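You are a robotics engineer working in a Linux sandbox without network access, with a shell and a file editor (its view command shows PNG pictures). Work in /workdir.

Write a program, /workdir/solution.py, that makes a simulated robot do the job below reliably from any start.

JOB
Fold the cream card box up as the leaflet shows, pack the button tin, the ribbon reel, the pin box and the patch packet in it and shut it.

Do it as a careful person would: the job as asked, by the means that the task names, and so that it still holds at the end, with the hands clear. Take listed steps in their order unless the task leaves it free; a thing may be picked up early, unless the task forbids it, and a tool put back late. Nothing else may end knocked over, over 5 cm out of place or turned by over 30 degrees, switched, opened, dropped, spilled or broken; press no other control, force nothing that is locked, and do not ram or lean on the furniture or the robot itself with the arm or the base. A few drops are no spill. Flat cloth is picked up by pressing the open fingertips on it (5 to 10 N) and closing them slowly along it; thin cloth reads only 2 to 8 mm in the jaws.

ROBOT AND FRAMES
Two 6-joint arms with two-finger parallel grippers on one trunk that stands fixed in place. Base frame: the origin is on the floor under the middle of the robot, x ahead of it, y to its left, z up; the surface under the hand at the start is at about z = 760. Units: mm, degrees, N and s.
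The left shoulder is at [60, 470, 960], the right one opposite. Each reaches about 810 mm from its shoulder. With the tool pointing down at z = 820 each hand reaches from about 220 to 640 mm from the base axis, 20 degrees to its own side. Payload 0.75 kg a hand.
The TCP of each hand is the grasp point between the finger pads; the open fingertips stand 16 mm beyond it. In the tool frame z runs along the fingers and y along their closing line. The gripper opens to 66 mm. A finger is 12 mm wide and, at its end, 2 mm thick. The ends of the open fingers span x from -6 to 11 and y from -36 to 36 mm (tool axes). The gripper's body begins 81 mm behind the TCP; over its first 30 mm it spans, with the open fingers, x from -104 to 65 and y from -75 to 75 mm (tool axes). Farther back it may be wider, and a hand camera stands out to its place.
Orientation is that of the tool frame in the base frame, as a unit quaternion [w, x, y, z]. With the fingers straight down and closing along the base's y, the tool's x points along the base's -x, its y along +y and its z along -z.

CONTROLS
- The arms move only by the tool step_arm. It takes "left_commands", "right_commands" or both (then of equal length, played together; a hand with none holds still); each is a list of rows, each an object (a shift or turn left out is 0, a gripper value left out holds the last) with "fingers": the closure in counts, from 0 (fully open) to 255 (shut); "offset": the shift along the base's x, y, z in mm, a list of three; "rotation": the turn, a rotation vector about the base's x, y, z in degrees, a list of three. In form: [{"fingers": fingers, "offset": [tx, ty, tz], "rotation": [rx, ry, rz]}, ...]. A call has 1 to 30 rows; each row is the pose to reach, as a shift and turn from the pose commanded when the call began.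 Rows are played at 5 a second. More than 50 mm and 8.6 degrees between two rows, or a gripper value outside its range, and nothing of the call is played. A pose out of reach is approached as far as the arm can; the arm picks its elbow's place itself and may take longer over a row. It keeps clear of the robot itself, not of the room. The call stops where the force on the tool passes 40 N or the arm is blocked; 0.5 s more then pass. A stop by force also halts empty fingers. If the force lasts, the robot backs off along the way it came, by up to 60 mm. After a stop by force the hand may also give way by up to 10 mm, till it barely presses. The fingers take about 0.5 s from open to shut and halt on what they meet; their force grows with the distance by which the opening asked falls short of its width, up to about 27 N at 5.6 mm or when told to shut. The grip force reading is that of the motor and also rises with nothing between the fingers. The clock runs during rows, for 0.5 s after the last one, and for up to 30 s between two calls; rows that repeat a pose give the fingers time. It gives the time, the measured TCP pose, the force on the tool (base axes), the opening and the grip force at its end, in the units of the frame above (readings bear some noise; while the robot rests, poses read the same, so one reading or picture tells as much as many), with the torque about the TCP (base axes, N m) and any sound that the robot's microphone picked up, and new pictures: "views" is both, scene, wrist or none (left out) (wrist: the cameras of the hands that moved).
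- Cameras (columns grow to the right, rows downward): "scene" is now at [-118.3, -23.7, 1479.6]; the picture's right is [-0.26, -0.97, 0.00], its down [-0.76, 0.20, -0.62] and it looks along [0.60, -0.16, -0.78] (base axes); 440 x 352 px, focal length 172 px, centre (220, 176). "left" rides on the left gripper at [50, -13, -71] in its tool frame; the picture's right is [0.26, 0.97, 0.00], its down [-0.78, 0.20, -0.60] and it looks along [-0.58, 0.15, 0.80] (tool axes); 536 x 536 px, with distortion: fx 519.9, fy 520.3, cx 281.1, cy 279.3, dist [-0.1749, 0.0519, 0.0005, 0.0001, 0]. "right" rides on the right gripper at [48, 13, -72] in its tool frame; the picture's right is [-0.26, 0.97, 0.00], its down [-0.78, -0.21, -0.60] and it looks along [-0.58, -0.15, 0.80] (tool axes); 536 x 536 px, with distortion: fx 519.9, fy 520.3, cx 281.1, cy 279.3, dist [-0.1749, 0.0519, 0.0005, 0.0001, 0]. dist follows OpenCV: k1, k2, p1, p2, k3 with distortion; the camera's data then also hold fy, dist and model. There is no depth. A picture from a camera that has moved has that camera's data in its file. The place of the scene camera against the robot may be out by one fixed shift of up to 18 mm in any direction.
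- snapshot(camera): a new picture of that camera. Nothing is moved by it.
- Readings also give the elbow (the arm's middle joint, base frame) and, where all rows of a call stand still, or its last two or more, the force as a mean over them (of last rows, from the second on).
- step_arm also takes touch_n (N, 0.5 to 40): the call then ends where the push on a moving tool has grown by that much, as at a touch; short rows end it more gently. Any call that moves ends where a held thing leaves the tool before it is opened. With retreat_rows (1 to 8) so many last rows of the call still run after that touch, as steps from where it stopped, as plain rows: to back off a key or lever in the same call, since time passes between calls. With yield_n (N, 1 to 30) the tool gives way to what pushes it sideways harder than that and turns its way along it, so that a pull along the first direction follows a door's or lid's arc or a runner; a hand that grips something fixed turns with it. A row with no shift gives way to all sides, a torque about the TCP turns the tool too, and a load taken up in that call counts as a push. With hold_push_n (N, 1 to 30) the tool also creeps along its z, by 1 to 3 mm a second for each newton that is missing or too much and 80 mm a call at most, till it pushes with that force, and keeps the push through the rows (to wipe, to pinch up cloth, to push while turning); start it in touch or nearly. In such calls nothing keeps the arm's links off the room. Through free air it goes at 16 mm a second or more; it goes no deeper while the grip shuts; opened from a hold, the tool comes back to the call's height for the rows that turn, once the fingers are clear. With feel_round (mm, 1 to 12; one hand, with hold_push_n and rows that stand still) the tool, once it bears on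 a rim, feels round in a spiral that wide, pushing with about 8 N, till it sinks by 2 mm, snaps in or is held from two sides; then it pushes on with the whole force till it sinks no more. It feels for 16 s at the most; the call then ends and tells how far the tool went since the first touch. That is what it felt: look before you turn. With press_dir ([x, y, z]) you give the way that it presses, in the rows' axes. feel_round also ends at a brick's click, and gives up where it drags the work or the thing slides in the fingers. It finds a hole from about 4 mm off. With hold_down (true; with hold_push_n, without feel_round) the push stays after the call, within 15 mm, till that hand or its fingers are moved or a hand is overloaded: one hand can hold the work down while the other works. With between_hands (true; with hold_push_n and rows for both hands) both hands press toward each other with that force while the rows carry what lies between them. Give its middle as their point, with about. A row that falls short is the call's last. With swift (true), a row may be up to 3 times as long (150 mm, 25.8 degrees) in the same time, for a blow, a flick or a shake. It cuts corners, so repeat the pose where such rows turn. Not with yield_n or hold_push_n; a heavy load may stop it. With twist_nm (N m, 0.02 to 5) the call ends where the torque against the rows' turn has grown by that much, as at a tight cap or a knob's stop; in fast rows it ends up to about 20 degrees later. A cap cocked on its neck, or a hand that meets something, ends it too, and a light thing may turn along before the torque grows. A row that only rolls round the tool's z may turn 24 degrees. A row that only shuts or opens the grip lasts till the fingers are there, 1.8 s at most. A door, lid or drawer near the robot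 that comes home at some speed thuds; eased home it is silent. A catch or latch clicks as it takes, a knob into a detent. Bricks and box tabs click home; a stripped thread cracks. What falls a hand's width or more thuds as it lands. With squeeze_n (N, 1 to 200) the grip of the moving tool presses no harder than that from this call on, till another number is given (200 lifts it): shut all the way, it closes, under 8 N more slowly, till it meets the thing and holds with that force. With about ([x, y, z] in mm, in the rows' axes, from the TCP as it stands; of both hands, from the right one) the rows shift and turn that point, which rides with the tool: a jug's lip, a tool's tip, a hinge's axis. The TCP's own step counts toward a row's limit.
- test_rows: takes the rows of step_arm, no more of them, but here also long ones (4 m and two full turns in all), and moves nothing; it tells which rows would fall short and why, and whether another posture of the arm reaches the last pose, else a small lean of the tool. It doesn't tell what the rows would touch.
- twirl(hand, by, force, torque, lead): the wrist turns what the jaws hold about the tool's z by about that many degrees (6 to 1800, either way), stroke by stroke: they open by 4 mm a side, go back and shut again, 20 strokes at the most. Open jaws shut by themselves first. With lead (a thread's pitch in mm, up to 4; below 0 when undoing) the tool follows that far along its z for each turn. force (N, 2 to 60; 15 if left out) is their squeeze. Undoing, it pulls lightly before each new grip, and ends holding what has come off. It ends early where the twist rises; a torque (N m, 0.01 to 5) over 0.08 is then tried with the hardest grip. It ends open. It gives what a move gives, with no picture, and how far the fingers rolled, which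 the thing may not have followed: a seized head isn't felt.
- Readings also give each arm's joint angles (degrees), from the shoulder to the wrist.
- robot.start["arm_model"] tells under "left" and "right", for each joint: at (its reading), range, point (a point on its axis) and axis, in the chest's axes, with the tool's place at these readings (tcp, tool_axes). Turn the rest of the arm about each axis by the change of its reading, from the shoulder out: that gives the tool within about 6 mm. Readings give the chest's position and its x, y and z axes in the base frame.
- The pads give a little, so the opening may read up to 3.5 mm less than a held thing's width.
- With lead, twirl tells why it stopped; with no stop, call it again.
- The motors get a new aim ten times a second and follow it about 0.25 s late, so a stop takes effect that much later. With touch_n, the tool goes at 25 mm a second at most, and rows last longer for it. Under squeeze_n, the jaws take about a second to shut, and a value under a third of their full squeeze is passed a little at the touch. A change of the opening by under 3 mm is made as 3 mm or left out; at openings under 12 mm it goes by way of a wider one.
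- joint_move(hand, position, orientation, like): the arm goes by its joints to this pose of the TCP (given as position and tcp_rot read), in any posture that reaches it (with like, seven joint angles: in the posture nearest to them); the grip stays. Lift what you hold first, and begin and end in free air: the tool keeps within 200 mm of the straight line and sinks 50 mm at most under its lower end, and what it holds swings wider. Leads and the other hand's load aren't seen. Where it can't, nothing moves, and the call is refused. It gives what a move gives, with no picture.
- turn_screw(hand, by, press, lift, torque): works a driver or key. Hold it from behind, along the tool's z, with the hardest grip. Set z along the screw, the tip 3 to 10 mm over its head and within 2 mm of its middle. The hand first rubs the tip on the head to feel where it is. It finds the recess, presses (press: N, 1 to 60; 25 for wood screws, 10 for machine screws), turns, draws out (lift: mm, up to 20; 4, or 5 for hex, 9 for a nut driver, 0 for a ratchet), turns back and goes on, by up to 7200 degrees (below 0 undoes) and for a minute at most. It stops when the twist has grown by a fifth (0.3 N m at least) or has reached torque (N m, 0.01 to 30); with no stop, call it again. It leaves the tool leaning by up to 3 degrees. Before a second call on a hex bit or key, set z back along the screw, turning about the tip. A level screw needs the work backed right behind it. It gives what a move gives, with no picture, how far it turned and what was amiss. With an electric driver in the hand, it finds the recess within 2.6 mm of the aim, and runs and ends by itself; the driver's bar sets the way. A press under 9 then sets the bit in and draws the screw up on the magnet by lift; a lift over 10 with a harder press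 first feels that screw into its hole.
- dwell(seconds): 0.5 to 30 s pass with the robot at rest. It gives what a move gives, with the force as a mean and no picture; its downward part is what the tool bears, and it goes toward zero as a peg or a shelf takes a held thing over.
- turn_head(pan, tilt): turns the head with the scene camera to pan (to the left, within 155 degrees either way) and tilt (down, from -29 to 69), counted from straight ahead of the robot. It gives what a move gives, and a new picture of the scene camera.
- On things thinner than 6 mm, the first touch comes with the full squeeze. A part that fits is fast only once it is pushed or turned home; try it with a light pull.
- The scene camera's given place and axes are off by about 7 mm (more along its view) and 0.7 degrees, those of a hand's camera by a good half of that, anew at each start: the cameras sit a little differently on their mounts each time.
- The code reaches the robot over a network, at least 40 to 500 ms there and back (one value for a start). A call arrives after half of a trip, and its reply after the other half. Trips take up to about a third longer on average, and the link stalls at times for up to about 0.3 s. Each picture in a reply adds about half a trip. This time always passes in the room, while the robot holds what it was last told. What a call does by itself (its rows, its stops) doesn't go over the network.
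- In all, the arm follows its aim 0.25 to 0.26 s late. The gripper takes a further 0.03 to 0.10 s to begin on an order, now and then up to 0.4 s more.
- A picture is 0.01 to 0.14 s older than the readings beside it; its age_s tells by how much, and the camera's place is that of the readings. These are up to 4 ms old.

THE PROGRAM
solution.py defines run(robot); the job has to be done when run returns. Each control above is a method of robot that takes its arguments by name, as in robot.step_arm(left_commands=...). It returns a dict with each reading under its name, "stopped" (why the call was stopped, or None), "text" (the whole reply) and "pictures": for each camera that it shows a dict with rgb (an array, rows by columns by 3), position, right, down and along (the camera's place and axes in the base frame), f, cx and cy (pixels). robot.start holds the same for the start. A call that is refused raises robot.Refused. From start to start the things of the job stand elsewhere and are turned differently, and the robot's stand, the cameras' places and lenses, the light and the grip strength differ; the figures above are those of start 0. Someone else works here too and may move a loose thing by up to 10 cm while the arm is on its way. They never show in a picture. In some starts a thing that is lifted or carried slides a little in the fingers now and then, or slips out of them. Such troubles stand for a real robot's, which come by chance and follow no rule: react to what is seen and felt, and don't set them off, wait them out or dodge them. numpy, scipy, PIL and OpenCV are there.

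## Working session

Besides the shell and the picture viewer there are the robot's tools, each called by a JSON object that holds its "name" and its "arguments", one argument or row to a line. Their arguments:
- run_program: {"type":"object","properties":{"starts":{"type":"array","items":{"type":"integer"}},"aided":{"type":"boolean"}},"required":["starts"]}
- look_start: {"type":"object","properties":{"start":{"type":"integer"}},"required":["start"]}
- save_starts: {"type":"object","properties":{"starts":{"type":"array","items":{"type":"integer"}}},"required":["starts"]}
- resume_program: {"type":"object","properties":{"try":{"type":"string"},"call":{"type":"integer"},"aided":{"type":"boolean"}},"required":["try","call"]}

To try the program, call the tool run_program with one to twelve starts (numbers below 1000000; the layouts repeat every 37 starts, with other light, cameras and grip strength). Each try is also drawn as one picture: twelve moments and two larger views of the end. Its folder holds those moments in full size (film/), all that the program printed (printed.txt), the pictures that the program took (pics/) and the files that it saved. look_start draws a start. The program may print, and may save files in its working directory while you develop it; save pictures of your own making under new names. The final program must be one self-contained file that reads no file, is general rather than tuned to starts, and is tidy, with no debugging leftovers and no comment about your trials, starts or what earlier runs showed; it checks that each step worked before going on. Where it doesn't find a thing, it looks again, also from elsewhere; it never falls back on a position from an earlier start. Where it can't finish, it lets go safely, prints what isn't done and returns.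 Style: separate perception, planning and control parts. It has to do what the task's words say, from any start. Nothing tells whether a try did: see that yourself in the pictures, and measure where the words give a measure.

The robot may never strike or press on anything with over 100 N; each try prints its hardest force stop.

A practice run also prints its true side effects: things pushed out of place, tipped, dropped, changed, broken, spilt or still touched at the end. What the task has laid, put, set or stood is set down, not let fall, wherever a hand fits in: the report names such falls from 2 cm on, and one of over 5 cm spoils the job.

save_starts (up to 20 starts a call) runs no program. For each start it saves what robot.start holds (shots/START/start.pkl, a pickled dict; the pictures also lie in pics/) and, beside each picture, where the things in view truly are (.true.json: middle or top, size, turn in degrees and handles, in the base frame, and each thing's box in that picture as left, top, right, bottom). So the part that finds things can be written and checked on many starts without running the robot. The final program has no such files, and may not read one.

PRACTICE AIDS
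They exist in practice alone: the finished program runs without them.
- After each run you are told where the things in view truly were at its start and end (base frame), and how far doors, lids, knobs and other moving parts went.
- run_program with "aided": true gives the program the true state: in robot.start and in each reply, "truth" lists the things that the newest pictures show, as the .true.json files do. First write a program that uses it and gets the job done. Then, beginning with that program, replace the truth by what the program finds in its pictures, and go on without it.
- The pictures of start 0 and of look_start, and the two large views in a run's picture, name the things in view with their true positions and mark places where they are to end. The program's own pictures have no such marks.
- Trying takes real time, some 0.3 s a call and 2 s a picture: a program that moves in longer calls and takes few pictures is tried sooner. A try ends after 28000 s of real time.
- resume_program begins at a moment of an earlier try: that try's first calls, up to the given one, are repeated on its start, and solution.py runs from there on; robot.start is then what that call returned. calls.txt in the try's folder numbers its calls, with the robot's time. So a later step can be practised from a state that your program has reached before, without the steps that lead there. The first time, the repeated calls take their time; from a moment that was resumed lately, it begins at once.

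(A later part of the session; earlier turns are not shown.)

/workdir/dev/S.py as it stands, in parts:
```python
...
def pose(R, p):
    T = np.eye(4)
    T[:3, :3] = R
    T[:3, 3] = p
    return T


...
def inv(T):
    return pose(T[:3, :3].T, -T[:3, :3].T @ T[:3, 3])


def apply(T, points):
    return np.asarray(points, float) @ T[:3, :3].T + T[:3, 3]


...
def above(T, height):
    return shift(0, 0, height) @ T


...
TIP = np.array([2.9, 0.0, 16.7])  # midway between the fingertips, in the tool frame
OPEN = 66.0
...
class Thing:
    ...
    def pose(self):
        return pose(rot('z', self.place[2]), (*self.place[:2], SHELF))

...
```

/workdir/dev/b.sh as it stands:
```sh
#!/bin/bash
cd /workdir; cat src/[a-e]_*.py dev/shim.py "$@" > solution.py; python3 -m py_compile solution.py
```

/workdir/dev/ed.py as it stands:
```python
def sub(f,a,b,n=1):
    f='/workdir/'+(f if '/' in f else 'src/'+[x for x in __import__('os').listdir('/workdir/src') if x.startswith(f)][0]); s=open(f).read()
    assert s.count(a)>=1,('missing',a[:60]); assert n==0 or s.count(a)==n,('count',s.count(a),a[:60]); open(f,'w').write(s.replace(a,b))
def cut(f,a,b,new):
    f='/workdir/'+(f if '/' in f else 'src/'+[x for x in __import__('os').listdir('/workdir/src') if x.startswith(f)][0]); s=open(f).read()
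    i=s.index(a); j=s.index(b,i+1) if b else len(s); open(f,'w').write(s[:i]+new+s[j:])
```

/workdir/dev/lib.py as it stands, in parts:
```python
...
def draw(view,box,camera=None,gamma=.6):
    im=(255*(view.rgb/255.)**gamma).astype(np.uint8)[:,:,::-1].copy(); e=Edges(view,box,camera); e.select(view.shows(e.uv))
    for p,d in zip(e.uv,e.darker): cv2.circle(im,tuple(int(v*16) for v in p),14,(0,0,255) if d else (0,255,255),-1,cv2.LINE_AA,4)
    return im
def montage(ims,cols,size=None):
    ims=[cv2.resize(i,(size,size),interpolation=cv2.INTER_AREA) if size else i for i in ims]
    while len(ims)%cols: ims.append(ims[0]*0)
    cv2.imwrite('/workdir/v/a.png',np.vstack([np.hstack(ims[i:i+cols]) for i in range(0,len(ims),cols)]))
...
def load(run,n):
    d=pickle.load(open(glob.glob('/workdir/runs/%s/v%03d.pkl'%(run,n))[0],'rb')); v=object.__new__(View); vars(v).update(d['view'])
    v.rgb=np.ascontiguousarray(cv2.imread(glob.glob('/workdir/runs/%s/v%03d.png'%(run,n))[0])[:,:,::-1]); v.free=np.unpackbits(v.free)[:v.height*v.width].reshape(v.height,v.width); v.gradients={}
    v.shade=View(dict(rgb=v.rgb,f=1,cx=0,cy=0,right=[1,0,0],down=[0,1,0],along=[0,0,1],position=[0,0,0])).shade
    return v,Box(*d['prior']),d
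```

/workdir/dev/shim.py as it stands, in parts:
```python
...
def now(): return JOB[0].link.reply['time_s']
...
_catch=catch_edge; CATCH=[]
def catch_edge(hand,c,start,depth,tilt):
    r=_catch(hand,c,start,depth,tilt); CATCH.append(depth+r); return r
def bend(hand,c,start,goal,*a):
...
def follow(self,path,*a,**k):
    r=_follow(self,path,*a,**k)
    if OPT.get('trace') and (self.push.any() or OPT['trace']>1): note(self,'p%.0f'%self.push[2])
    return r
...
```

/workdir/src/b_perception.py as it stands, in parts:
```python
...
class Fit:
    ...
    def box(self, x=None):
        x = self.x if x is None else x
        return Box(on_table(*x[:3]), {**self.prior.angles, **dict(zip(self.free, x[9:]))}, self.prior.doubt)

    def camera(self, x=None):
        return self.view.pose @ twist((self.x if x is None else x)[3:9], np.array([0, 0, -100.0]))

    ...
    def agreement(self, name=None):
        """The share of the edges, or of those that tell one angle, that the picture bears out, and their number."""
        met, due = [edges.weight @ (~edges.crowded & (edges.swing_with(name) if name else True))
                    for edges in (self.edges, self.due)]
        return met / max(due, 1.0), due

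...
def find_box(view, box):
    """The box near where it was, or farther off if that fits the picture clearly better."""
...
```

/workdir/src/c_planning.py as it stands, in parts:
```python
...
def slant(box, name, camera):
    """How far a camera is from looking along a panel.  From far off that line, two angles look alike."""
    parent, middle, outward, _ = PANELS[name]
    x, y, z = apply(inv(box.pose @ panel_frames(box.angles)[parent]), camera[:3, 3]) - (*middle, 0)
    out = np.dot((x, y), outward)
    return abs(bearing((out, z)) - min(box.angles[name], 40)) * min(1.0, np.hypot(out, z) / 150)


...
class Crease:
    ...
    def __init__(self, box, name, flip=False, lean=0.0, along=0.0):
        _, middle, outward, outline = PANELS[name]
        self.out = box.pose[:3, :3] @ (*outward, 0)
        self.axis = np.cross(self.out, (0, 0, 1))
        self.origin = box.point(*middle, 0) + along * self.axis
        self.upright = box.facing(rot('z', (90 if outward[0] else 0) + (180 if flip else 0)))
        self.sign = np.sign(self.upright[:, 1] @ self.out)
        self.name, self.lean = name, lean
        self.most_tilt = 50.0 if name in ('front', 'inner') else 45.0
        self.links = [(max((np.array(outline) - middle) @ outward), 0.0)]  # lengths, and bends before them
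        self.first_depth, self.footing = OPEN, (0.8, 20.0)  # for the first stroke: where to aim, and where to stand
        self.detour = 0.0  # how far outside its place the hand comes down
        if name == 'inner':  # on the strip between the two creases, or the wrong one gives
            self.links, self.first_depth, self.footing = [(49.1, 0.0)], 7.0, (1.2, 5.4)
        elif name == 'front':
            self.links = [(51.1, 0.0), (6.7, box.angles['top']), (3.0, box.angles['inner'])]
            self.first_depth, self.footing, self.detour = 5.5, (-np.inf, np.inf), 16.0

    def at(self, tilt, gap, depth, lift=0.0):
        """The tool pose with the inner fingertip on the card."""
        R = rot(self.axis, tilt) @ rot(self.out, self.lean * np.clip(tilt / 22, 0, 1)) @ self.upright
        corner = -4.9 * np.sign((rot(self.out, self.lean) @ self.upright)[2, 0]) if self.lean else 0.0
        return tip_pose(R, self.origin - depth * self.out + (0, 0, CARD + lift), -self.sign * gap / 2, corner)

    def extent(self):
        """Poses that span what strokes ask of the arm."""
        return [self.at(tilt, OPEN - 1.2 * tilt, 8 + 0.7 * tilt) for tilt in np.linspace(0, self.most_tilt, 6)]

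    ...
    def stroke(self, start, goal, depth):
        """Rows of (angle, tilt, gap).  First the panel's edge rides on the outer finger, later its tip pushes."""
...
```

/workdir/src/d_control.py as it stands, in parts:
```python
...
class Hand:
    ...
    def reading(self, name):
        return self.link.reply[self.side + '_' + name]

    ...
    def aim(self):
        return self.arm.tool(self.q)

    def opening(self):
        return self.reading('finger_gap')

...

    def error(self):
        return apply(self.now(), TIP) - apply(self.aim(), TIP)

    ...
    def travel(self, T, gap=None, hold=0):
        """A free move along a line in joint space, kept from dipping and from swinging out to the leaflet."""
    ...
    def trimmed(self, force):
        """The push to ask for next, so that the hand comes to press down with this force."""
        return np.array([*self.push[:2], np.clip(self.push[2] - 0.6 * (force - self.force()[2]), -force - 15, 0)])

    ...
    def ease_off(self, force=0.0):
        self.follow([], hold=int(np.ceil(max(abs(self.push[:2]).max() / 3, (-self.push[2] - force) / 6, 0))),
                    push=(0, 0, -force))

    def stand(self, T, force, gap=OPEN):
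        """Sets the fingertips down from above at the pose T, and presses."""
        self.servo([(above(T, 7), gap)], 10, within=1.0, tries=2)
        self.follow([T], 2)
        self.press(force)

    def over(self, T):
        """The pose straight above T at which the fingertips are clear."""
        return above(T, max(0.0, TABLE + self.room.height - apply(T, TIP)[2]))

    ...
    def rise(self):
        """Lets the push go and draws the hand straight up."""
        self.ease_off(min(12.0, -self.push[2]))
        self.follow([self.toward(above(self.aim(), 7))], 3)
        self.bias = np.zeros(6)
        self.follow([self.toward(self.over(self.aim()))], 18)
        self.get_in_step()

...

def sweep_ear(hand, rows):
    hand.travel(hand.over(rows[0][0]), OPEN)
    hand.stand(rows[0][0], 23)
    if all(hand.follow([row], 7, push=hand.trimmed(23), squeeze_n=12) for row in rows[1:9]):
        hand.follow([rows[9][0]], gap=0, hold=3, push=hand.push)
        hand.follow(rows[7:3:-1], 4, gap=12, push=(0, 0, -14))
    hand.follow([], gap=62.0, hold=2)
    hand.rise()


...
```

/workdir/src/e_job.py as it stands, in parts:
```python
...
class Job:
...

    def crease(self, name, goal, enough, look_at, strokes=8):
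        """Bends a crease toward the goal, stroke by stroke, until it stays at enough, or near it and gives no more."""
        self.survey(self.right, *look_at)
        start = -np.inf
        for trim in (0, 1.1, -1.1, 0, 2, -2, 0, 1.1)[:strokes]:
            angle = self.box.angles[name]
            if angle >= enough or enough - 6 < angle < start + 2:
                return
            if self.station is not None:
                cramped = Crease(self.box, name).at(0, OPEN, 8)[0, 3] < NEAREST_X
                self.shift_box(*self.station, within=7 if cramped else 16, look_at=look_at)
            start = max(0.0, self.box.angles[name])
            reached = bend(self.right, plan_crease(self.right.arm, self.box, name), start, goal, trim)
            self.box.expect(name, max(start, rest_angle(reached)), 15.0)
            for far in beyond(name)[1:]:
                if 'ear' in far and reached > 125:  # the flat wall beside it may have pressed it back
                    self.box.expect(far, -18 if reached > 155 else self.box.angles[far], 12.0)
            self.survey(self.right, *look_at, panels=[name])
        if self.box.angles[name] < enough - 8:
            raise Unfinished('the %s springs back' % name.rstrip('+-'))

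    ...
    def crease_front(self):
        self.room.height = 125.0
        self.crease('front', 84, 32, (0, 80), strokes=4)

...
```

{"name": "run_program", "arguments": {
  "starts": [10,14,25,5],
  "aided": true
}}

```text
start 10: the program ran to its end; ended at 410 s after 227 calls; force stops 0; side effects: none; picture: runs/098_start10/film.png
truly, at the start (base frame, mm): cream card box middle [394.0, -154.0, 761.0], turned 169.0 degrees; button tin middle [445.0, 169.0, 774.0], turned -175.0 degrees; cream card box inside top [394.0, -155.0, 763.0], turned 169.0 degrees; ribbon reel middle [353.0, 248.0, 774.0], turned -175.0 degrees; pin box middle [359.0, 163.0, 773.0], turned -175.0 degrees; patch packet middle [438.0, 255.0, 774.0], turned -175.0 degrees; wooden tray middle [399.0, 209.0, 766.0], turned -175.0 degrees; cream card box right front ear middle [297.0, -15.0, 761.0], turned to -0.0 degrees (shut 90.0, open 0.0); cream card box front wall middle [416.0, -38.0, 761.0], turned to -0.0 degrees (shut 90.0, open 0.0); cream card box right side middle [274.0, -131.0, 761.0], turned to 0.0 degrees (shut 90.0, open 0.0); cream card box wall top middle [422.0, -10.0, 761.0], turned to -0.0 degrees (shut 90.0, open 0.0); cream card box inner wall middle [427.0, 18.0, 761.0], turned to -0.0 degrees (shut 90.0, open 0.0); cream card box left front ear middle [536.0, -61.0, 761.0], turned to -0.0 degrees (shut 90.0, open 0.0); cream card box right back ear middle [253.0, -245.0, 761.0], turned to 0.0 degrees (shut 90.0, open 0.0); cream card box back wall middle [372.0, -269.0, 761.0], turned to -0.0 degrees (shut 90.0, open 0.0); cream card box left side middle [514.0, -177.0, 761.0], turned to 0.0 degrees (shut 90.0, open 0.0)
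truly, at the end (base frame, mm): cream card box middle [397.0, -149.0, 762.0], turned 169.0 degrees; button tin middle [445.0, 169.0, 774.0], turned -175.0 degrees; ribbon reel middle [353.0, 248.0, 774.0], turned -175.0 degrees; pin box middle [359.0, 163.0, 773.0], turned -175.0 degrees; patch packet middle [438.0, 255.0, 774.0], turned -175.0 degrees; cream card box right side middle [277.0, -126.0, 762.0], turned to 0.9 degrees (shut 90.0, open 0.0); cream card box right front ear middle [300.0, -11.0, 762.0], turned to -0.0 degrees (shut 90.0, open 0.0); cream card box right back ear middle [255.0, -241.0, 762.0], turned to 0.0 degrees (shut 90.0, open 0.0); cream card box front wall middle [420.0, -34.0, 762.0], turned to 0.0 degrees (shut 90.0, open 0.0); cream card box back wall middle [375.0, -264.0, 762.0], turned to -0.0 degrees (shut 90.0, open 0.0); cream card box wall top middle [425.0, -6.0, 762.0], turned to -0.0 degrees (shut 90.0, open 0.0); cream card box inner wall middle [431.0, 22.0, 762.0], turned to -0.0 degrees (shut 90.0, open 0.0); cream card box right lid wing middle [243.0, -356.0, 762.0], turned to 0.0 degrees (shut 90.0, open 0.0); cream card box left side middle [517.0, -173.0, 761.0], turned to -0.0 degrees (shut 90.0, open 0.0); cream card box lid middle [353.0, -374.0, 761.0], turned to 0.0 degrees (shut 90.0, open 0.0); cream card box left front ear middle [539.0, -57.0, 762.0], turned to 0.0 degrees (shut 90.0, open 0.0)
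truly, parts that move: cream card box right front ear turns from 90 (shut) to 0 (open) degrees: -0 at the start, -0 to -0 on the way, -0 at the end; cream card box front wall turns from 90 (shut) to 0 (open) degrees: -0 at the start, -0 to -0 on the way, 0 at the end; cream card box right side turns from 90 (shut) to 0 (open) degrees: 0 at the start, 0 to 14.8 on the way, 0.9 at the end; cream card box wall top turns from 90 (shut) to 0 (open) degrees: -0 at the start, -0 to -0 on the way, -0 at the end; cream card box inner wall turns from 90 (shut) to 0 (open) degrees: -0 at the start, -0 to -0 on the way, -0 at the end; cream card box left front ear turns from 90 (shut) to 0 (open) degrees: -0 at the start, -0 to -0 on the way, 0 at the end; cream card box right back ear turns from 90 (shut) to 0 (open) degrees: 0 at the start, 0 to 0 on the way, 0 at the end; cream card box back wall turns from 90 (shut) to 0 (open) degrees: -0 at the start, -0 to -0 on the way, -0 at the end

start 14: the program ran to its end; ended at 374 s after 225 calls; force stops 0; side effects: none; picture: runs/098_start14/film.png
truly, at the start (base frame, mm): cream card box middle [347.0, -204.0, 761.0], turned -175.0 degrees; button tin middle [426.0, 180.0, 774.0], turned -87.0 degrees; cream card box inside top [347.0, -206.0, 763.0], turned -175.0 degrees; ribbon reel middle [344.0, 89.0, 774.0], turned -87.0 degrees; pin box middle [430.0, 94.0, 773.0], turned -87.0 degrees; patch packet middle [340.0, 175.0, 774.0], turned -87.0 degrees; wooden tray middle [385.0, 135.0, 766.0], turned -87.0 degrees; cream card box inner wall middle [333.0, -30.0, 761.0], turned to 0.0 degrees (shut 90.0, open 0.0); cream card box wall top middle [335.0, -58.0, 761.0], turned to -0.0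 degrees (shut 90.0, open 0.0); cream card box front wall middle [337.0, -87.0, 761.0], turned to -0.0 degrees (shut 90.0, open 0.0); cream card box left front ear middle [459.0, -77.0, 761.0], turned to -0.0 degrees (shut 90.0, open 0.0); cream card box right front ear middle [215.0, -97.0, 761.0], turned to 0.0 degrees (shut 90.0, open 0.0); cream card box right side middle [225.0, -214.0, 761.0], turned to 0.0 degrees (shut 90.0, open 0.0); cream card box left side middle [468.0, -194.0, 761.0], turned to 0.0 degrees (shut 90.0, open 0.0); cream card box back wall middle [356.0, -321.0, 761.0], turned to -0.0 degrees (shut 90.0, open 0.0); cream card box right back ear middle [234.0, -330.0, 761.0], turned to 0.0 degrees (shut 90.0, open 0.0)
truly, at the end (base frame, mm): cream card box middle [365.0, -204.0, 762.0], turned -180.0 degrees; button tin middle [426.0, 180.0, 774.0], turned -87.0 degrees; cream card box inside top [365.0, -206.0, 763.0], turned -180.0 degrees; ribbon reel middle [344.0, 89.0, 774.0], turned -87.0 degrees; pin box middle [430.0, 94.0, 773.0], turned -87.0 degrees; patch packet middle [340.0, 175.0, 774.0], turned -87.0 degrees; cream card box left side middle [487.0, -204.0, 761.0], turned to -0.0 degrees (shut 90.0, open 0.0); cream card box left front ear middle [486.0, -86.0, 762.0], turned to 0.2 degrees (shut 90.0, open 0.0); cream card box left back ear middle [487.0, -320.0, 762.0], turned to 0.3 degrees (shut 90.0, open 0.0); cream card box front wall middle [364.0, -87.0, 762.0], turned to 0.0 degrees (shut 90.0, open 0.0); cream card box back wall middle [365.0, -321.0, 762.0], turned to -0.0 degrees (shut 90.0, open 0.0); cream card box wall top middle [364.0, -58.0, 762.0], turned to 0.0 degrees (shut 90.0, open 0.0); leaflet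 middle [681.0, -307.0, 893.0], turned -98.0 degrees; cream card box inner wall middle [364.0, -29.0, 762.0], turned to 0.0 degrees (shut 90.0, open 0.0); cream card box left lid wing middle [477.0, -436.0, 762.0], turned to 0.0 degrees (shut 90.0, open 0.0); cream card box right side middle [243.0, -204.0, 762.0], turned to 0.1 degrees (shut 90.0, open 0.0)
truly, parts that move: cream card box inner wall turns from 90 (shut) to 0 (open) degrees: 0 at the start, 0 to 0 on the way, 0 at the end; cream card box wall top turns from 90 (shut) to 0 (open) degrees: -0 at the start, -0 to -0 on the way, 0 at the end; cream card box front wall turns from 90 (shut) to 0 (open) degrees: -0 at the start, -0 to 0.1 on the way, 0 at the end; cream card box left front ear turns from 90 (shut) to 0 (open) degrees: -0 at the start, -0 to 0.2 on the way, 0.2 at the end; cream card box right front ear turns from 90 (shut) to 0 (open) degrees: 0 at the start, 0 to 0 on the way, 0 at the end; cream card box right side turns from 90 (shut) to 0 (open) degrees: 0 at the start, 0 to 0.1 on the way, 0.1 at the end; cream card box left side turns from 90 (shut) to 0 (open) degrees: 0 at the start, -0.1 to 14.5 on the way, -0 at the end; cream card box back wall turns from 90 (shut) to 0 (open) degrees: -0 at the start, -0 to 0.1 on the way, -0 at the end

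start 25: the program ran to its end; ended at 319 s after 209 calls; force stops 0; side effects: none; picture: runs/098_start25/film.png
truly, at the start (base frame, mm): cream card box middle [401.0, -251.0, 761.0], turned 166.0 degrees; button tin middle [409.0, 88.0, 774.0], turned 118.0 degrees; cream card box inside top [401.0, -253.0, 763.0], turned 166.0 degrees; ribbon reel middle [444.0, 204.0, 774.0], turned 118.0 degrees; pin box middle [368.0, 164.0, 773.0], turned 118.0 degrees; patch packet middle [485.0, 128.0, 774.0], turned 118.0 degrees; cream card box right front ear middle [313.0, -107.0, 761.0], turned to -0.0 degrees (shut 90.0, open 0.0); cream card box right side middle [283.0, -221.0, 761.0], turned to 0.0 degrees (shut 90.0, open 0.0); cream card box front wall middle [431.0, -138.0, 761.0], turned to -0.0 degrees (shut 90.0, open 0.0); cream card box wall top middle [438.0, -110.0, 761.0], turned to -0.0 degrees (shut 90.0, open 0.0); cream card box inner wall middle [445.0, -82.0, 761.0], turned to -0.0 degrees (shut 90.0, open 0.0); cream card box right back ear middle [254.0, -334.0, 761.0], turned to 0.0 degrees (shut 90.0, open 0.0); cream card box left front ear middle [549.0, -168.0, 761.0], turned to -0.0 degrees (shut 90.0, open 0.0); cream card box back wall middle [372.0, -365.0, 761.0], turned to -0.0 degrees (shut 90.0, open 0.0); wooden tray middle [427.0, 146.0, 766.0], turned 118.0 degrees; cream card box left side middle [520.0, -282.0, 761.0], turned to 0.0 degrees (shut 90.0, open 0.0)
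truly, at the end (base frame, mm): cream card box middle [423.0, -251.0, 762.0], turned 166.0 degrees; button tin middle [409.0, 88.0, 774.0], turned 118.0 degrees; ribbon reel middle [444.0, 204.0, 774.0], turned 118.0 degrees; pin box middle [368.0, 164.0, 773.0], turned 118.0 degrees; patch packet middle [485.0, 128.0, 774.0], turned 118.0 degrees; cream card box right side middle [304.0, -223.0, 762.0], turned to 0.0 degrees (shut 90.0, open 0.0); cream card box right front ear middle [332.0, -108.0, 762.0], turned to 0.3 degrees (shut 90.0, open 0.0); cream card box right back ear middle [277.0, -336.0, 762.0], turned to 0.2 degrees (shut 90.0, open 0.0); cream card box front wall middle [450.0, -137.0, 762.0], turned to 0.0 degrees (shut 90.0, open 0.0); cream card box back wall middle [395.0, -365.0, 761.0], turned to -0.0 degrees (shut 90.0, open 0.0); cream card box wall top middle [457.0, -109.0, 762.0], turned to -0.0 degrees (shut 90.0, open 0.0); cream card box inner wall middle [463.0, -81.0, 762.0], turned to 0.0 degrees (shut 90.0, open 0.0); cream card box right lid wing middle [260.0, -451.0, 762.0], turned to 0.0 degrees (shut 90.0, open 0.0); cream card box left side middle [542.0, -280.0, 762.0], turned to 0.0 degrees (shut 90.0, open 0.0); blue shorts middle [369.0, 441.0, 791.0], its own corners (two of the hem, then the upper outer ends) [[320.0, 457.0, 761.0], [362.0, 342.0, 761.0], [403.0, 390.0, 761.0], [400.0, 435.0, 761.0]], the middle of its top edge [462.0, 471.0, 765.0], 26% lying open; cream card box lid middle [369.0, -474.0, 761.0], turned to 0.0 degrees (shut 90.0, open 0.0)
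truly, parts that move: cream card box right front ear turns from 90 (shut) to 0 (open) degrees: -0 at the start, -0 to 0.3 on the way, 0.3 at the end; cream card box right side turns from 90 (shut) to 0 (open) degrees: 0 at the start, 0 to 13.8 on the way, 0 at the end; cream card box front wall turns from 90 (shut) to 0 (open) degrees: -0 at the start, -0 to -0 on the way, 0 at the end; cream card box wall top turns from 90 (shut) to 0 (open) degrees: -0 at the start, -0 to -0 on the way, -0 at the end; cream card box inner wall turns from 90 (shut) to 0 (open) degrees: -0 at the start, -0 to -0 on the way, 0 at the end; cream card box right back ear turns from 90 (shut) to 0 (open) degrees: 0 at the start, 0 to 0.2 on the way, 0.2 at the end; cream card box left front ear turns from 90 (shut) to 0 (open) degrees: -0 at the start, -0 to -0 on the way, 0 at the end; cream card box back wall turns from 90 (shut) to 0 (open) degrees: -0 at the start, -0 to -0 on the way, -0 at the end

start 5: the program ran to its end; ended at 347 s after 220 calls; force stops 0; side effects: none; picture: runs/098_start5/film.png
truly, at the start (base frame, mm): cream card box middle [445.0, -250.0, 761.0], turned 180.0 degrees; button tin middle [423.0, 169.0, 774.0], turned -93.0 degrees; cream card box inside top [445.0, -252.0, 763.0], turned 180.0 degrees; ribbon reel middle [333.0, 87.0, 774.0], turned -93.0 degrees; pin box middle [419.0, 83.0, 773.0], turned -93.0 degrees; patch packet middle [337.0, 173.0, 774.0], turned -93.0 degrees; wooden tray middle [378.0, 128.0, 766.0], turned -93.0 degrees; cream card box right side middle [323.0, -250.0, 761.0], turned to 0.0 degrees (shut 90.0, open 0.0); cream card box right front ear middle [323.0, -133.0, 761.0], turned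 to -0.0 degrees (shut 90.0, open 0.0); cream card box front wall middle [445.0, -133.0, 761.0], turned to -0.0 degrees (shut 90.0, open 0.0); cream card box wall top middle [445.0, -104.0, 761.0], turned to 0.0 degrees (shut 90.0, open 0.0); cream card box inner wall middle [445.0, -76.0, 761.0], turned to 0.0 degrees (shut 90.0, open 0.0); cream card box right back ear middle [323.0, -367.0, 761.0], turned to 0.0 degrees (shut 90.0, open 0.0); cream card box back wall middle [445.0, -368.0, 761.0], turned to -0.0 degrees (shut 90.0, open 0.0); cream card box left side middle [567.0, -250.0, 761.0], turned to -0.0 degrees (shut 90.0, open 0.0); cream card box left front ear middle [567.0, -133.0, 761.0], turned to -0.0 degrees (shut 90.0, open 0.0)
truly, at the end (base frame, mm): cream card box middle [455.0, -248.0, 762.0], turned 180.0 degrees; button tin middle [423.0, 169.0, 774.0], turned -93.0 degrees; cream card box inside top [455.0, -250.0, 763.0], turned 180.0 degrees; ribbon reel middle [333.0, 87.0, 774.0], turned -93.0 degrees; pin box middle [419.0, 83.0, 773.0], turned -93.0 degrees; patch packet middle [337.0, 173.0, 774.0], turned -93.0 degrees; cream card box right side middle [332.0, -248.0, 762.0], turned to 0.8 degrees (shut 90.0, open 0.0); cream card box right front ear middle [333.0, -131.0, 762.0], turned to 0.0 degrees (shut 90.0, open 0.0); cream card box right back ear middle [333.0, -365.0, 762.0], turned to 0.0 degrees (shut 90.0, open 0.0); cream card box front wall middle [455.0, -131.0, 762.0], turned to 0.0 degrees (shut 90.0, open 0.0); cream card box back wall middle [455.0, -366.0, 762.0], turned to 0.0 degrees (shut 90.0, open 0.0); cream card box wall top middle [455.0, -102.0, 762.0], turned to -0.0 degrees (shut 90.0, open 0.0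); cream card box inner wall middle [455.0, -74.0, 762.0], turned to -0.0 degrees (shut 90.0, open 0.0); cream card box right lid wing middle [343.0, -481.0, 762.0], turned to 0.0 degrees (shut 90.0, open 0.0); cream card box left side middle [577.0, -248.0, 762.0], turned to 0.0 degrees (shut 90.0, open 0.0); blue shorts middle [369.0, 441.0, 791.0], its own corners (two of the hem, then the upper outer ends) [[320.0, 457.0, 761.0], [362.0, 341.0, 761.0], [403.0, 390.0, 761.0], [400.0, 435.0, 761.0]], the middle of its top edge [462.0, 471.0, 765.0], 26% lying open
truly, parts that move: cream card box right side turns from 90 (shut) to 0 (open) degrees: 0 at the start, 0 to 14.5 on the way, 0.8 at the end; cream card box right front ear turns from 90 (shut) to 0 (open) degrees: -0 at the start, -0 to -0 on the way, 0 at the end; cream card box front wall turns from 90 (shut) to 0 (open) degrees: -0 at the start, -0 to -0 on the way, 0 at the end; cream card box wall top turns from 90 (shut) to 0 (open) degrees: 0 at the start, 0 to 0 on the way, -0 at the end; cream card box inner wall turns from 90 (shut) to 0 (open) degrees: 0 at the start, 0 to 0 on the way, -0 at the end; cream card box right back ear turns from 90 (shut) to 0 (open) degrees: 0 at the start, 0 to 0 on the way, 0 at the end; cream card box back wall turns from 90 (shut) to 0 (open) degrees: -0 at the start, -0 to -0 on the way, 0 at the end; cream card box left side turns from 90 (shut) to 0 (open) degrees: -0 at the start, -0 to -0 on the way, 0 at the end
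```

```bash
cd /workdir; for s in 10 14 25 5; do echo == $s; grep -E "^t0|FAIL|STOP" runs/098_start$s/log.txt; done
```

```text
== 10
t0 -2.8 sq 9 m-0.82 catch 64.3/9 a0.0 > 64.1 > 58.9 | 58.3/7 a12.3 | 58.3/7 a12.3 | 58.3/8 a12.3 | 58.9/9 a1.4 B [-7.9 5.7 0.3]
t0 -2.8 sq 13 m0.71 catch 56.7/9 a1.3 > 56.5 > 56.5 | 56.0/11 a14.7 | 56.0/11 a14.7 | 56.0/11 a14.8 | 56.3/12 a4.6 B [-8.0 6.7 0.3]
t0 -2.8 sq 17 m-0.73 catch 63.5/9 a0.7 > 63.4 > 58.9 | 58.3/14 a12.7 | 58.3/14 a12.7 | 58.1/17 a12.9 | 57.2/17 a2.5 B [-8.0 6.7 0.3]
t0 -3.6 sq 9 m-0.68 catch 63.4/9 a1.2 > 63.2 > 58.1 | 57.4/6 a14.6 | 57.4/6 a14.6 | 57.4/6 a14.6 | 58.0/7 a4.3 B [-7.3 7.9 0.3]
t0 -3.6 sq 13 m-0.74 catch 64.4/10 a0.8 > 64.3 > 64.1 | 56.9/11 a12.9 | 56.9/11 a13.0 | 56.9/11 a13.0 | 57.2/12 a2.8 B [-6.5 3.3 0.6]
t0 -2.0 sq 9 m-0.73 catch 56.9/9 a1.3 > 56.9 > 56.9 | 56.3/7 a13.8 | 56.3/7 a13.9 | 56.3/7 a13.9 | 56.9/8 a3.3 B [-6.7 4.2 0.6]
t0 -2.0 sq 13 m-0.76 catch 58.9/7 a1.0 > 58.9 > 58.9 | 58.1/11 a13.9 | 58.1/11 a14.1 | 58.1/10 a14.1 | 58.7/12 a3.6 B [-5.5 3.5 0.6]
t0 -2.8 sq 9 m0.81 catch 53.6/9 a0.9 > 53.6 > 53.6 | 53.3/7 a13.5 | 53.1/7 a13.6 | 53.1/7 a13.6 | 53.5/8 a3.8 B [-6.8 4.3 0.7]
t0 -2.8 sq 13 m0.92 catch 60.1/6 a0.9 > 54.2 > 54.2 | 53.6/12 a12.7 | 53.6/12 a13.0 | 53.6/12 a13.0 | 53.8/12 a3.1 B [-7.0 5.2 0.7]
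t0 -2.8 sq 17 m0.80 catch 60.7/6 a1.0 > 54.4 > 54.4 | 53.8/14 a13.1 | 53.6/14 a13.3 | 53.6/15 a13.3 | 54.0/15 a3.6 B [-6.3 6.4 0.7]
== 14
t0 -2.8 sq 9 m-0.45 catch 57.7/8 a0.1 > 57.7 > 57.7 | 57.0/6 a13.5 | 57.0/7 a13.7 | 57.0/7 a13.7 | 57.0/7 a1.8 B [-3.7 -2.7 0.5]
t0 -2.8 sq 13 m-0.06 catch 51.1/6 a1.3 > 51.1 > 51.1 | 50.5/12 a13.8 | 50.5/11 a14.0 | 49.0/13 a12.0 | 48.0/12 a2.0 B [-7.8 -4.4 -0.5]
t0 -2.8 sq 17 m0.03 catch 47.1/5 a-0.0 > 44.0 > 44.0 | 18.6/2 a-0.0 | 0.0/26 a-0.0 | 0.0/26 a-0.0 | 0.0/26 a-0.0 B [11.4 -2.9 -0.5]
t0 -3.6 sq 9 m0.56 catch 59.5/7 a-0.0 > 59.2 > 58.9 | 58.3/8 a13.9 | 58.3/8 a14.5 | 58.3/8 a14.4 | 47.7/7 a-0.0 B [6.3 -3.5 -0.5]
t0 -3.6 sq 13 m0.76 catch 50.2/4 a0.0 > 49.3 > 49.3 | 48.0/12 a11.2 | 48.0/12 a11.5 | 48.0/12 a11.5 | 47.7/12 a1.2 B [-9.4 -3.4 -0.5]
t0 -2.0 sq 9 m-0.94 catch 43.1/6 a-0.0 > 42.8 > 42.8 | 23.2/1 a-0.0 | 0.3/2 a-0.0 | 0.3/2 a-0.0 | 0.3/3 a-0.0 B [15.9 1.0 -1.5]
t0 -2.0 sq 13 m0.59 catch 47.4/3 a-0.0 > 42.2 > 41.9 | 10.8/0 a-0.0 | 0.0/9 a-0.0 | 0.0/9 a-0.0 | 0.0/9 a-0.0 B [12.8 0.2 -2.5]
t0 -2.8 sq 9 m0.55 catch 56.7/9 a0.0 > 56.7 > 56.7 | 56.1/7 a13.6 | 56.1/7 a13.8 | 56.1/7 a13.8 | 56.1/7 a2.0 B [-3.0 -3.1 -0.2]
t0 -2.8 sq 13 m-0.16 catch 54.6/6 a1.3 > 50.5 > 50.2 | 48.4/11 a12.3 | 48.4/11 a12.5 | 48.4/11 a12.4 | 48.0/13 a2.6 B [-7.0 -4.0 -0.2]
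t0 -2.8 sq 17 m0.04 catch 49.6/6 a-0.0 > 45.6 > 45.3 | 12.7/3 a0.0 | 0.0/23 a-0.0 | 0.0/23 a-0.0 | 0.0/22 a-0.0 B [13.1 -0.4 -1.2]
== 25
t0 -2.8 sq 9 m0.84 catch 55.1/8 a0.0 > 55.1 > 55.0 | 54.6/8 a13.0 | 54.5/8 a13.0 | 54.5/8 a13.0 | 54.8/9 a3.2 B [-4.9 -1.3 0.6]
t0 -2.8 sq 13 m0.61 catch 54.2/7 a1.0 > 54.0 > 54.0 | 53.5/12 a13.8 | 53.5/11 a13.8 | 53.4/11 a13.8 | 53.7/12 a4.2 B [-5.1 -0.3 0.6]
t0 -2.8 sq 17 m0.72 catch 55.3/5 a0.8 > 53.3 > 53.3 | 52.7/15 a13.8 | 52.7/15 a13.8 | 52.7/16 a13.8 | 53.0/16 a4.1 B [-4.1 -0.0 0.6]
t0 -3.6 sq 9 m0.84 catch 51.7/7 a-0.0 > 45.3 > 45.3 | 45.2/8 a12.1 | 45.2/8 a12.2 | 45.2/8 a12.2 | 45.1/8 a2.4 B [4.1 0.0 0.6]
t0 -3.6 sq 13 m0.85 catch 51.3/8 a0.0 > 44.1 > 44.1 | 4.2/0 a-0.0 | 0.0/11 a-0.0 | 0.0/11 a-0.0 | 0.0/11 a-0.0 B [1.0 -0.3 0.5]
t0 -2.0 sq 9 m-0.83 catch 51.9/8 a0.0 > 51.9 > 51.9 | 51.5/8 a11.9 | 51.4/9 a11.9 | 51.4/8 a11.9 | 51.7/9 a2.7 B [1.0 -0.3 0.5]
t0 -2.0 sq 13 m-0.84 catch 51.6/8 a1.1 > 51.6 > 51.6 | 51.1/12 a12.8 | 51.1/12 a12.8 | 51.0/12 a12.8 | 51.3/12 a3.7 B [0.8 0.6 0.5]
t0 -2.8 sq 9 m0.69 catch 53.1/8 a0.9 > 53.1 > 53.1 | 52.6/7 a13.5 | 52.6/8 a13.5 | 52.6/8 a13.5 | 52.9/8 a4.0 B [-2.8 -2.6 -0.4]
t0 -2.8 sq 13 m0.98 catch 48.8/0 a0.0 > 48.5 > 48.5 | 48.3/12 a11.6 | 48.3/12 a11.6 | 48.3/12 a11.6 | 48.3/12 a2.8 B [0.1 -1.9 -0.4]
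t0 -2.8 sq 17 m0.87 catch 48.5/8 a0.0 > 48.5 > 48.5 | 48.3/16 a11.7 | 48.3/16 a11.8 | 48.3/16 a11.8 | 48.2/17 a2.9 B [2.1 -1.5 -0.4]
== 5
t0 -2.8 sq 9 m0.78 catch 53.6/9 a0.1 > 53.6 > 53.6 | 53.3/8 a13.0 | 53.3/7 a13.1 | 53.3/8 a13.1 | 53.5/8 a3.9 B [8.3 -6.4 -0.6]
t0 -2.8 sq 13 m0.90 catch 52.7/6 a1.0 > 52.7 > 52.7 | 52.0/11 a13.5 | 52.0/11 a13.5 | 52.0/11 a13.5 | 52.4/13 a4.1 B [10.3 -6.4 -0.6]
t0 -2.8 sq 17 m0.62 catch 51.5/6 a0.8 > 51.5 > 51.3 | 50.0/15 a12.9 | 50.0/16 a12.9 | 49.9/15 a12.9 | 50.0/16 a4.3 B [12.3 -6.5 -0.6]
t0 -3.6 sq 9 m0.77 catch 58.9/6 a0.0 > 47.3 > 47.2 | 47.2/9 a12.1 | 47.2/8 a12.3 | 47.2/9 a12.3 | 47.2/9 a3.3 B [13.3 -5.5 -0.6]
t0 -3.6 sq 13 m0.68 catch 58.0/6 a0.0 > 51.7 > 51.7 | 51.1/11 a12.6 | 51.1/11 a12.7 | 51.1/11 a12.7 | 50.8/13 a2.7 B [10.4 -5.3 -0.5]
t0 -2.0 sq 9 m-0.79 catch 52.9/7 a1.1 > 52.9 > 52.9 | 52.6/5 a12.6 | 52.6/5 a12.6 | 52.4/10 a12.7 | 52.7/10 a3.4 B [10.4 -5.3 -0.5]
t0 -2.0 sq 13 m-0.64 catch 55.1/9 a1.0 > 55.1 > 55.1 | 54.5/12 a13.4 | 54.5/11 a13.4 | 54.4/11 a13.4 | 54.7/13 a3.9 B [10.4 -5.3 -0.5]
t0 -2.8 sq 9 m0.88 catch 54.7/9 a1.0 > 54.5 > 54.5 | 54.2/8 a14.2 | 54.2/7 a14.4 | 54.2/7 a14.4 | 54.4/9 a4.6 B [7.3 -6.3 -0.4]
t0 -2.8 sq 13 m0.83 catch 57.4/6 a0.9 > 57.2 > 57.2 | 56.5/12 a14.3 | 56.5/11 a14.4 | 56.5/10 a14.5 | 57.1/12 a4.4 B [7.3 -6.3 -0.4]
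t0 -2.8 sq 17 m0.94 catch 52.6/9 a0.9 > 52.6 > 52.6 | 52.0/15 a13.5 | 52.0/15 a13.7 | 51.8/14 a13.7 | 52.2/15 a4.3 B [8.3 -5.3 -0.4]
```

```bash
cd /workdir/dev; cat > p1.py <<'E'
from ed import *
cut('d','def catch_edge(','def sweep_ear(','''def level(hand, crease, depth, tilt):
    """Tilts a hand that stands on both fingertips till the outer one is just off the table.  Gives the tilt."""
    while tilt < -1.3 and hand.tipping() @ crease.axis > 0:
        tilt += 0.55
        hand.follow([crease.at(tilt, OPEN, depth)], hold=1, push=hand.push)
    return tilt


def catch_edge(hand, crease, start, depth, tilt):
    """Closes the outer finger on the panel's edge.  Gives how much farther in than planned the inner one stands."""
    gap = crease.gap(start, depth, tilt)
    hand.follow([(crease.at(tilt, gap + 2, depth), gap + 2)], 1.5, push=hand.push, squeeze_n=9)
    hand.follow([crease.at(tilt, gap, depth)], 5, gap=gap - 13, hold=4, push=hand.push)
    for raised in np.arange(tilt + 0.7, -0.6, 0.7):  # frees a fingertip that is caught on the table
        hand.follow([crease.at(raised, gap, depth)], hold=2, push=hand.push)
    return hand.opening() - gap + 1


def get_footing(hand, crease, start, force):
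    """Stands the inner fingertip by the crease and catches the edge.  Gives the depth and its surplus, or None."""
    depth = wanted = crease.depth(start)
    nearest, farthest = crease.footing if start < 8 else (-np.inf, np.inf)
    first_tilt = -3.1 if start < 12 else 0.0
    hand.travel(hand.over(crease.at(0, OPEN, depth - crease.detour)), OPEN)
    if crease.detour:
        hand.follow([crease.at(first_tilt, OPEN, depth - crease.detour, 8)], 10)
    for _ in range(3):
        hand.stand(crease.at(first_tilt, OPEN, depth), force)
        surplus = catch_edge(hand, crease, start, depth, level(hand, crease, depth, first_tilt)) if start < 32 else 0.0
        if nearest < depth + surplus < farthest:
            return depth, float(np.clip(surplus, -6, 4))
        stood, gap = crease.depth_of(hand.now(), hand.opening()), hand.opening() + 4
        hand.follow([(crease.at(0, gap, stood), gap)], 2, hand.opening(), push=hand.push)
        hand.ease_off(8)
        hand.follow([above(hand.aim(), 8)], 3)
        if surplus < -9:  # the edge is not where it was seen
            break
        depth = wanted + np.clip(stood - depth - surplus, -5, 5)
    return None


def bend(hand, crease, start, goal):
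    """One stroke.  Gives the angle that the panel got to; less than planned where it slipped off the finger."""
    force = 23 if crease.depth(start) < 16 else 19
    footing = get_footing(hand, crease, start, force)
    if footing is None:
        hand.rise()
        return start
    depth, surplus = footing
    reached, tilt, gap = start, 0.0, crease.gap(start, depth, 0)
    rows = [(start, 1.5, gap + surplus)] * (start < 12) + crease.stroke(start, goal, depth + surplus)
    for part in np.array_split(rows, (len(rows) + 3) // 4) if rows else []:
        riding = start < 32 and part[0][0] - part[0][1] < 38
        path = [(crease.at(t, g - 1, depth), g - (5 if riding else 1)) for _, t, g in part]
        angle, tilt, gap = part[-1]
        ran = hand.follow(path, 6 if riding else 8, path[0][1] if riding else None,
                          push=hand.trimmed(force if angle < 140 else force + 4), squeeze_n=11 if riding else 25)
        if not ran or (riding and hand.opening() < gap - 7):
            break
        reached = angle

    hand.ease_off(8)  # opening the tilted jaws drives the inner fingertip down
    gap = min(OPEN, hand.opening() + 6)
    hand.follow([(crease.at(tilt, gap, depth), gap)], 2, hand.opening(), push=hand.push)
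    hand.follow([(crease.at(t, OPEN, depth), OPEN) for t in (min(tilt, 25), 0)], 5, push=hand.push)
    hand.rise()
    return reached


''')
sub('d','''    def error(self):''','''    def tipping(self):
        """The torque on the hand about the point between its fingertips."""
        return self.reading('moment') - np.cross(self.now()[:3, :3] @ TIP, self.force()) / 1000

    def error(self):''')
sub('c','''    def extent(self):''','''    def depth_of(self, T, gap):
        """How far inside the crease the inner fingertip of a hand at T is."""
        return (self.origin - apply(T, TIP - (0, self.sign * gap / 2, 0))) @ self.out

    def extent(self):''')
sub('c','[(49.1, 0.0)], 7.0, (1.2, 5.4)','[(49.1, 0.0)], 4.0, (1.2, 5.4)')
sub('e','''        start = -np.inf
        for trim in (0, 1.1, -1.1, 0, 2, -2, 0, 1.1)[:strokes]:
''','''        start = -np.inf
        for _ in range(strokes):
''')
sub('e','start, goal, trim)','start, goal)')
sub('e','look_at, strokes=8)','look_at, strokes=12)')
sub('e',"(0, 80), strokes=4)","(0, 80), strokes=6)")
sub('dev/shim.py',"r=_catch(hand,c,start,depth,tilt); CATCH.append(depth+r); return r","r=_catch(hand,c,start,depth,tilt); CATCH.extend(([tilt] if start<12 else [])+[depth+r]); return r")
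E
python3 p1.py; cd ..; grep -A45 "CK raise_lid" runs/097_start23/log.txt | cut -c1-150; echo; grep -A30 "CK tuck_front" runs/097_start30/log.txt | cut -c1-150; grep -A30 "CK pack" runs/097_start30/log.txt | cut -c1-150
```

```text
CK raise_lid 1646.3 s+=90 back=27 front=90 s-=90 be+=91 top=80 fe+=90 be-=91 inner=99 fe-=90 w-=99 lid=-1 w+=100 flap=47
 t1654 things v76 packet[499 47 103][22 -10] tin[416 28 -4][22 -8]
 t1657 things v77 tin[415 28 -6][21 -8]
  take button tin r 210 c3 True g47.1/11
  put [375 -250 -124] True g57.0
 t1695 things v78 tin[375 -250 1][17 -6]
 t1697 r v79 [410 -211 -4] [17 -5 -1] 0.70/342 flap=47(+7 0.0)
 t1706 things v80 box[396 113 102][23 -6] packet[498 48 101][21 -9]
 t1713 things v81 box[394 114 103][21 -5]
  take pin box l 0 c0 True g35.0/11
  put [420 22 54] True g43.9
 t1756 things v82 box[420 20 53][22 -8] packet[499 47 103][22 -10]
 t1763 things v83 packet[501 48 103][24 -9]
 t1770 things v84 box[420 19 54][22 -9] packet[499 47 103][22 -10]
 t1777 things v85 packet[501 48 103][24 -9]
 t1784 things v86 box[420 20 53][22 -8] packet[499 47 103][22 -10]
 t1792 things v87 packet[501 48 103][24 -9]
 t1798 things v88 box[420 19 53][22 -9] packet[499 46 103][22 -11]
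 t1806 things v89 packet[501 48 103][24 -9]
 t1813 things v90 box[420 20 53][22 -8] packet[499 47 103][22 -10]
 t1820 things v91 packet[501 48 103][24 -9]
 t1827 things v92 box[420 20 53][22 -8] packet[499 47 103][22 -10]
 t1834 things v93 packet[501 48 103][24 -9]
 t1841 things v94 box[420 19 53][22 -9] packet[499 47 103][22 -10]
 t1848 things v95 packet[501 48 103][24 -9]
 t1855 things v96 box[420 19 53][22 -9] packet[499 46 103][22 -11]
 t1862 things v97 packet[501 48 103][24 -9]
 t1869 things v98 box[419 19 54][21 -9] packet[499 47 103][22 -10]
 t1876 things v99 reel[481 132 -3][25 -8] packet[501 48 103][24 -9]
 t1883 things v100 box[419 19 53][21 -9] packet[499 46 102][22 -11]
 t1890 things v101 packet[501 48 103][24 -9]
 t1897 things v102 box[420 19 53][22 -9] packet[499 46 103][22 -11]
 t1904 things v103 reel[481 132 -3][25 -8] packet[501 48 103][24 -9]
 t1911 things v104 box[420 19 53][22 -9] packet[499 47 103][22 -10]
 t1918 things v105 packet[501 48 103][24 -9]
 t1925 things v106 box[420 19 53][22 -9] packet[499 47 103][22 -10]
 t1932 things v107 packet[501 48 103][24 -9]
 t1939 things v108 box[420 20 53][22 -8] packet[499 47 103][22 -10]
 t1946 things v109 packet[501 48 103][24 -9]
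FAIL Unfinished('they do not all stay in the box') [('pack', 2064)]
END 1958.8 s+=90 back=27 front=90 s-=90 be+=91 top=80 fe+=90 be-=91 inner=99 fe-=90 w-=99 lid=-1 w+=100 flap=47

CK tuck_front 972.5 fe-=90 front=90 s-=89 top=84 inner=96 be-=78 fe+=90 s+=89 be+=81
 t976 r v48 [396 -230 -1] [5 -3 0] 0.74/124 
  bend 0->60 d16 lean 0 [18.0]
 t1008 r v49 [395 -229 -1] [4 -2 -0] 0.89/187 flap=0(-1 1.0)
  bend 0->40 d16 lean 0 [15.8]
 t1040 r v50 [395 -230 -1] [4 -2 -0] 0.81/214 flap=0(+2 1.0)
  bend 3->53 d16 lean 0 [8.0]
 t1074 r v51 [394 -219 -1] [4 -1 -0] 0.91/196 flap=0(-1 1.0)
 t1092 r v52 [410 -237 0] [4 -1 0] 0.90/135 flap=0(-5 1.0)
  bend 0->55 d16 lean 0 [15.3]
 t1127 r v53 [411 -241 0] [4 -2 0] 0.90/184 flap=28(+1 0.9)
  bend 29->104 d23 lean 0 [22.5]
 t1160 r v54 [410 -236 -0] [3 2 -0] 0.88/242 flap=53(-1 1.0)
 t1163 r v55 [408 -241 -0] [1 -3 -0] 0.87/196 
  bend 0->60 d15 lean 16 [16.7]
 t1197 r v56 [409 -243 -1] [4 -6 -1] 0.75/230 w+=31(-1 1.0)
  bend 30->155 d22 lean -16 [24.0]
 t1242 r v57 [409 -239 -1] [6 -2 -1] 0.79/298 w+=80(-0 0.9)
  bend 80->176 d48 lean -16 
 t1273 r v58 [410 -241 -1] [6 -2 -1] 0.83/295 w+=100(-1 0.9)
 t1276 r v59 [405 -238 -1] [1 1 -1] 0.86/257 
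  bend 0->55 d15 lean 0 [13.0]
 t1312 r v60 [408 -240 -1] [4 -1 -1] 0.75/376 w-=29(-0 0.9)
  bend 29->154 d22 lean 0 [23.3]
 t1372 r v61 [425 -235 2] [5 -0 -0] 0.71/380 w-=30(+36 0.6)
 t1392 r v62 [408 -238 0] [4 0 -1] 0.75/299 w-=30(+52 0.6)
  bend 82->176 d48 lean 0 
 t1430 r v64(x2) [412 -237 -0] [5 2 -0] 0.69/510 w-=11(+76 0.7)
  bend 87->176 d48 lean 0 
 t1467 r v66(x2) [416 -237 -0] [3 2 -0] 0.70/502 w-=10(+77 0.7)
  bend 87->176 d48 lean 0 
CK pack 2117.9 fe-=90 front=90 s-=90 top=83 inner=96 be-=94 fe+=90 back=25 s+=90 be+=93 lid=-1 w-=10 w+=99 flap=50
 t2125 l v102 [407 -218 -4] [4 -3 0] 0.71/516 w-=10(+64 0.6)
 t2145 r v103 [408 -216 -4] [5 -0 -0] 0.69/402 w-=10(+68 0.4)
 t2225 l v107(x4) [406 -217 -5] [3 -5 0] 0.59/266 w-=10(+69 0.4) flap=48(+8 1.0)
 t2280 l v108 [409 -215 -5] [4 -4 -1] 0.61/228 w-=-3(+84 0.6)
 t2308 r v109 [425 -198 -6] [20 12 -2] 0.47/339 lid=82(+10 0.7) w-=-3(+87 0.5)
  closure 180 back=90 lid=82 flap=95
 t2335 r v110 [410 -224 -4] [5 -14 -0] 0.49/290 lid=90(+2 0.6) w-=-17(+100 0.0)
  closure 180 back=90 lid=90 flap=90
CK shut 2349.8 fe-=90 front=90 s-=89 top=83 inner=96 be-=94 fe+=90 back=90 s+=90 be+=93 lid=90 w-=-17 w+=99 flap=90
END 2359.1 fe-=90 front=90 s-=89 top=83 inner=96 be-=94 fe+=90 back=89 s+=90 be+=93 lid=90 w-=-17 w+=99 flap=90
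```

```bash
cd /workdir; python3 - <<'E'
import sys; sys.path.insert(0,'/workdir/dev')
from lib import *
ims=[]
for run,n in [('097_start23',83),('097_start23',85),('097_start23',99),('097_start30',61),('097_start30',62),('097_start30',64)]:
    v,b,d=load(run,n)
    if '23' in run: im=(255*(v.rgb/255.)**.6).astype(np.uint8)[:,:,::-1].copy(); im[v.free==0]//=2
    else: f=find_box(v,b); im=draw(v,f.box(),f.camera()); print(n,b.angles['wing-'],b.doubt['wing-'],f.box().angles['wing-'],f.agreement('wing-'),slant(b,'wing-',v.pose),apply(inv(b.pose),v.pose[:3,3]))
    cv2.putText(im,'%d %s'%(n,d['side']),(10,30),0,1,(0,255,255),2); ims.append(im)
montage(ims,3,480)
E
f(){ awk -v a=$2 -v b=$3 '{t=substr($2,2)+0} t>=a && t<=b' runs/$1/trace.txt | sed 's/^[0-9]* //; s/ [a-z_/]*\/\([a-z_]*\) / \1 /' | cut -c1-150 | grep -v "survey\|travel"; }; f 097_start30 1312 1372
```

```text
61 83.99246214423616 15.0 65.58418143935484 (np.float64(0.5586432726082469), np.float64(56.0)) 33.159535360022744 [-169.7 -361.8  258.3]
62 65.58418143935484 2.0 81.76776734021884 (np.float64(0.5710497582124989), np.float64(57.0)) 43.71554542238091 [-125.2 -276.6  305.6]
64 71.10765188312222 12.0 86.98621567530432 (np.float64(0.6526645315483959), np.float64(54.0)) 48.69452203960728 [ -98.7 -448.7  315.2]
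t1320 servo r[-70 -230 9][-136 -230 9] e[-1 -0 -1] F[0 -0 2] g66/0 B[-4 1 1] 
t1321 servo r[-70 -230 9][-136 -230 9] e[-1 0 -1] F[0 -0 2] g66/0 B[-4 1 1] 
t1322 servo r[-70 -230 9][-136 -230 9] e[-1 0 -1] F[-1 0 -0] g66/0 B[-4 1 1] 
t1323 stand r[-70 -230 3][-136 -230 3] e[-0 -0 0] F[0 -0 1] g66/0 B[-4 1 1] 
t1325 press r[-70 -230 3][-136 -230 3] e[-0 -0 0] F[-0 0 14] g66/0 B[-4 1 1] 
t1326 press r[-70 -230 3][-136 -230 3] e[-0 -0 0] F[-3 -1 16] g66/0 B[-4 1 1] 
t1327 press r[-70 -230 3][-135 -230 3] e[-0 -0 0] F[-1 -2 20] g66/0 B[-4 1 1] 
t1329 catch_edge r[-70 -230 3][-132 -230 3] e[-1 -0 -0] F[-4 -1 18] g62/0 B[-4 1 1] 
t1330 catch_edge r[-70 -230 3][-129 -230 3] e[-1 0 0] F[1 -1 14] g59/7 B[-4 1 1] 
t1332 bend r[-71 -230 3][-124 -230 15] e[-1 -0 0] F[-2 0 18] g54/8 B[-4 1 1] w-=50
t1334 bend r[-73 -230 3][-121 -230 26] e[-5 0 1] F[-9 -0 28] g53/6 B[-3 2 1] w-=48
t1335 bend r[-76 -230 4][-109 -230 29] e[-6 0 1] F[-9 -0 21] g42/0 B[2 6 3] 
t1337 bend r[-73 -230 5][-100 -229 33] e[-6 0 5] F[-11 -1 27] g39/15 B[7 5 3] w-=56
t1338 bend r[-70 -230 6][-96 -229 33] e[-6 0 9] F[-12 0 30] g38/24 B[11 5 3] 
t1349 bend r[-69 -230 6][-95 -229 34] e[-7 0 11] F[-15 -1 31] g38/24 B[13 5 3] w-=56
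t1360 bend r[-66 -230 6][-92 -229 33] e[-6 0 13] F[-14 1 33] g38/24 B[16 5 2] 
t1363 bend r[-69 -230 5][-101 -229 36] e[-0 1 2] F[4 1 -2] g44/0 B[11 5 3] w-=30
t1367 bend r[-68 -231 4][-133 -230 5] e[2 -0 2] F[2 -0 -1] g66/0 B[12 5 3] 
t1368 rise r[-68 -231 11][-133 -230 11] e[2 -0 1] F[1 -0 -4] g66/0 B[12 5 3] 
t1370 rise r[-71 -230 87][-136 -230 86] e[-1 -0 -2] F[0 -0 -3] g66/0 B[12 5 3] 
```

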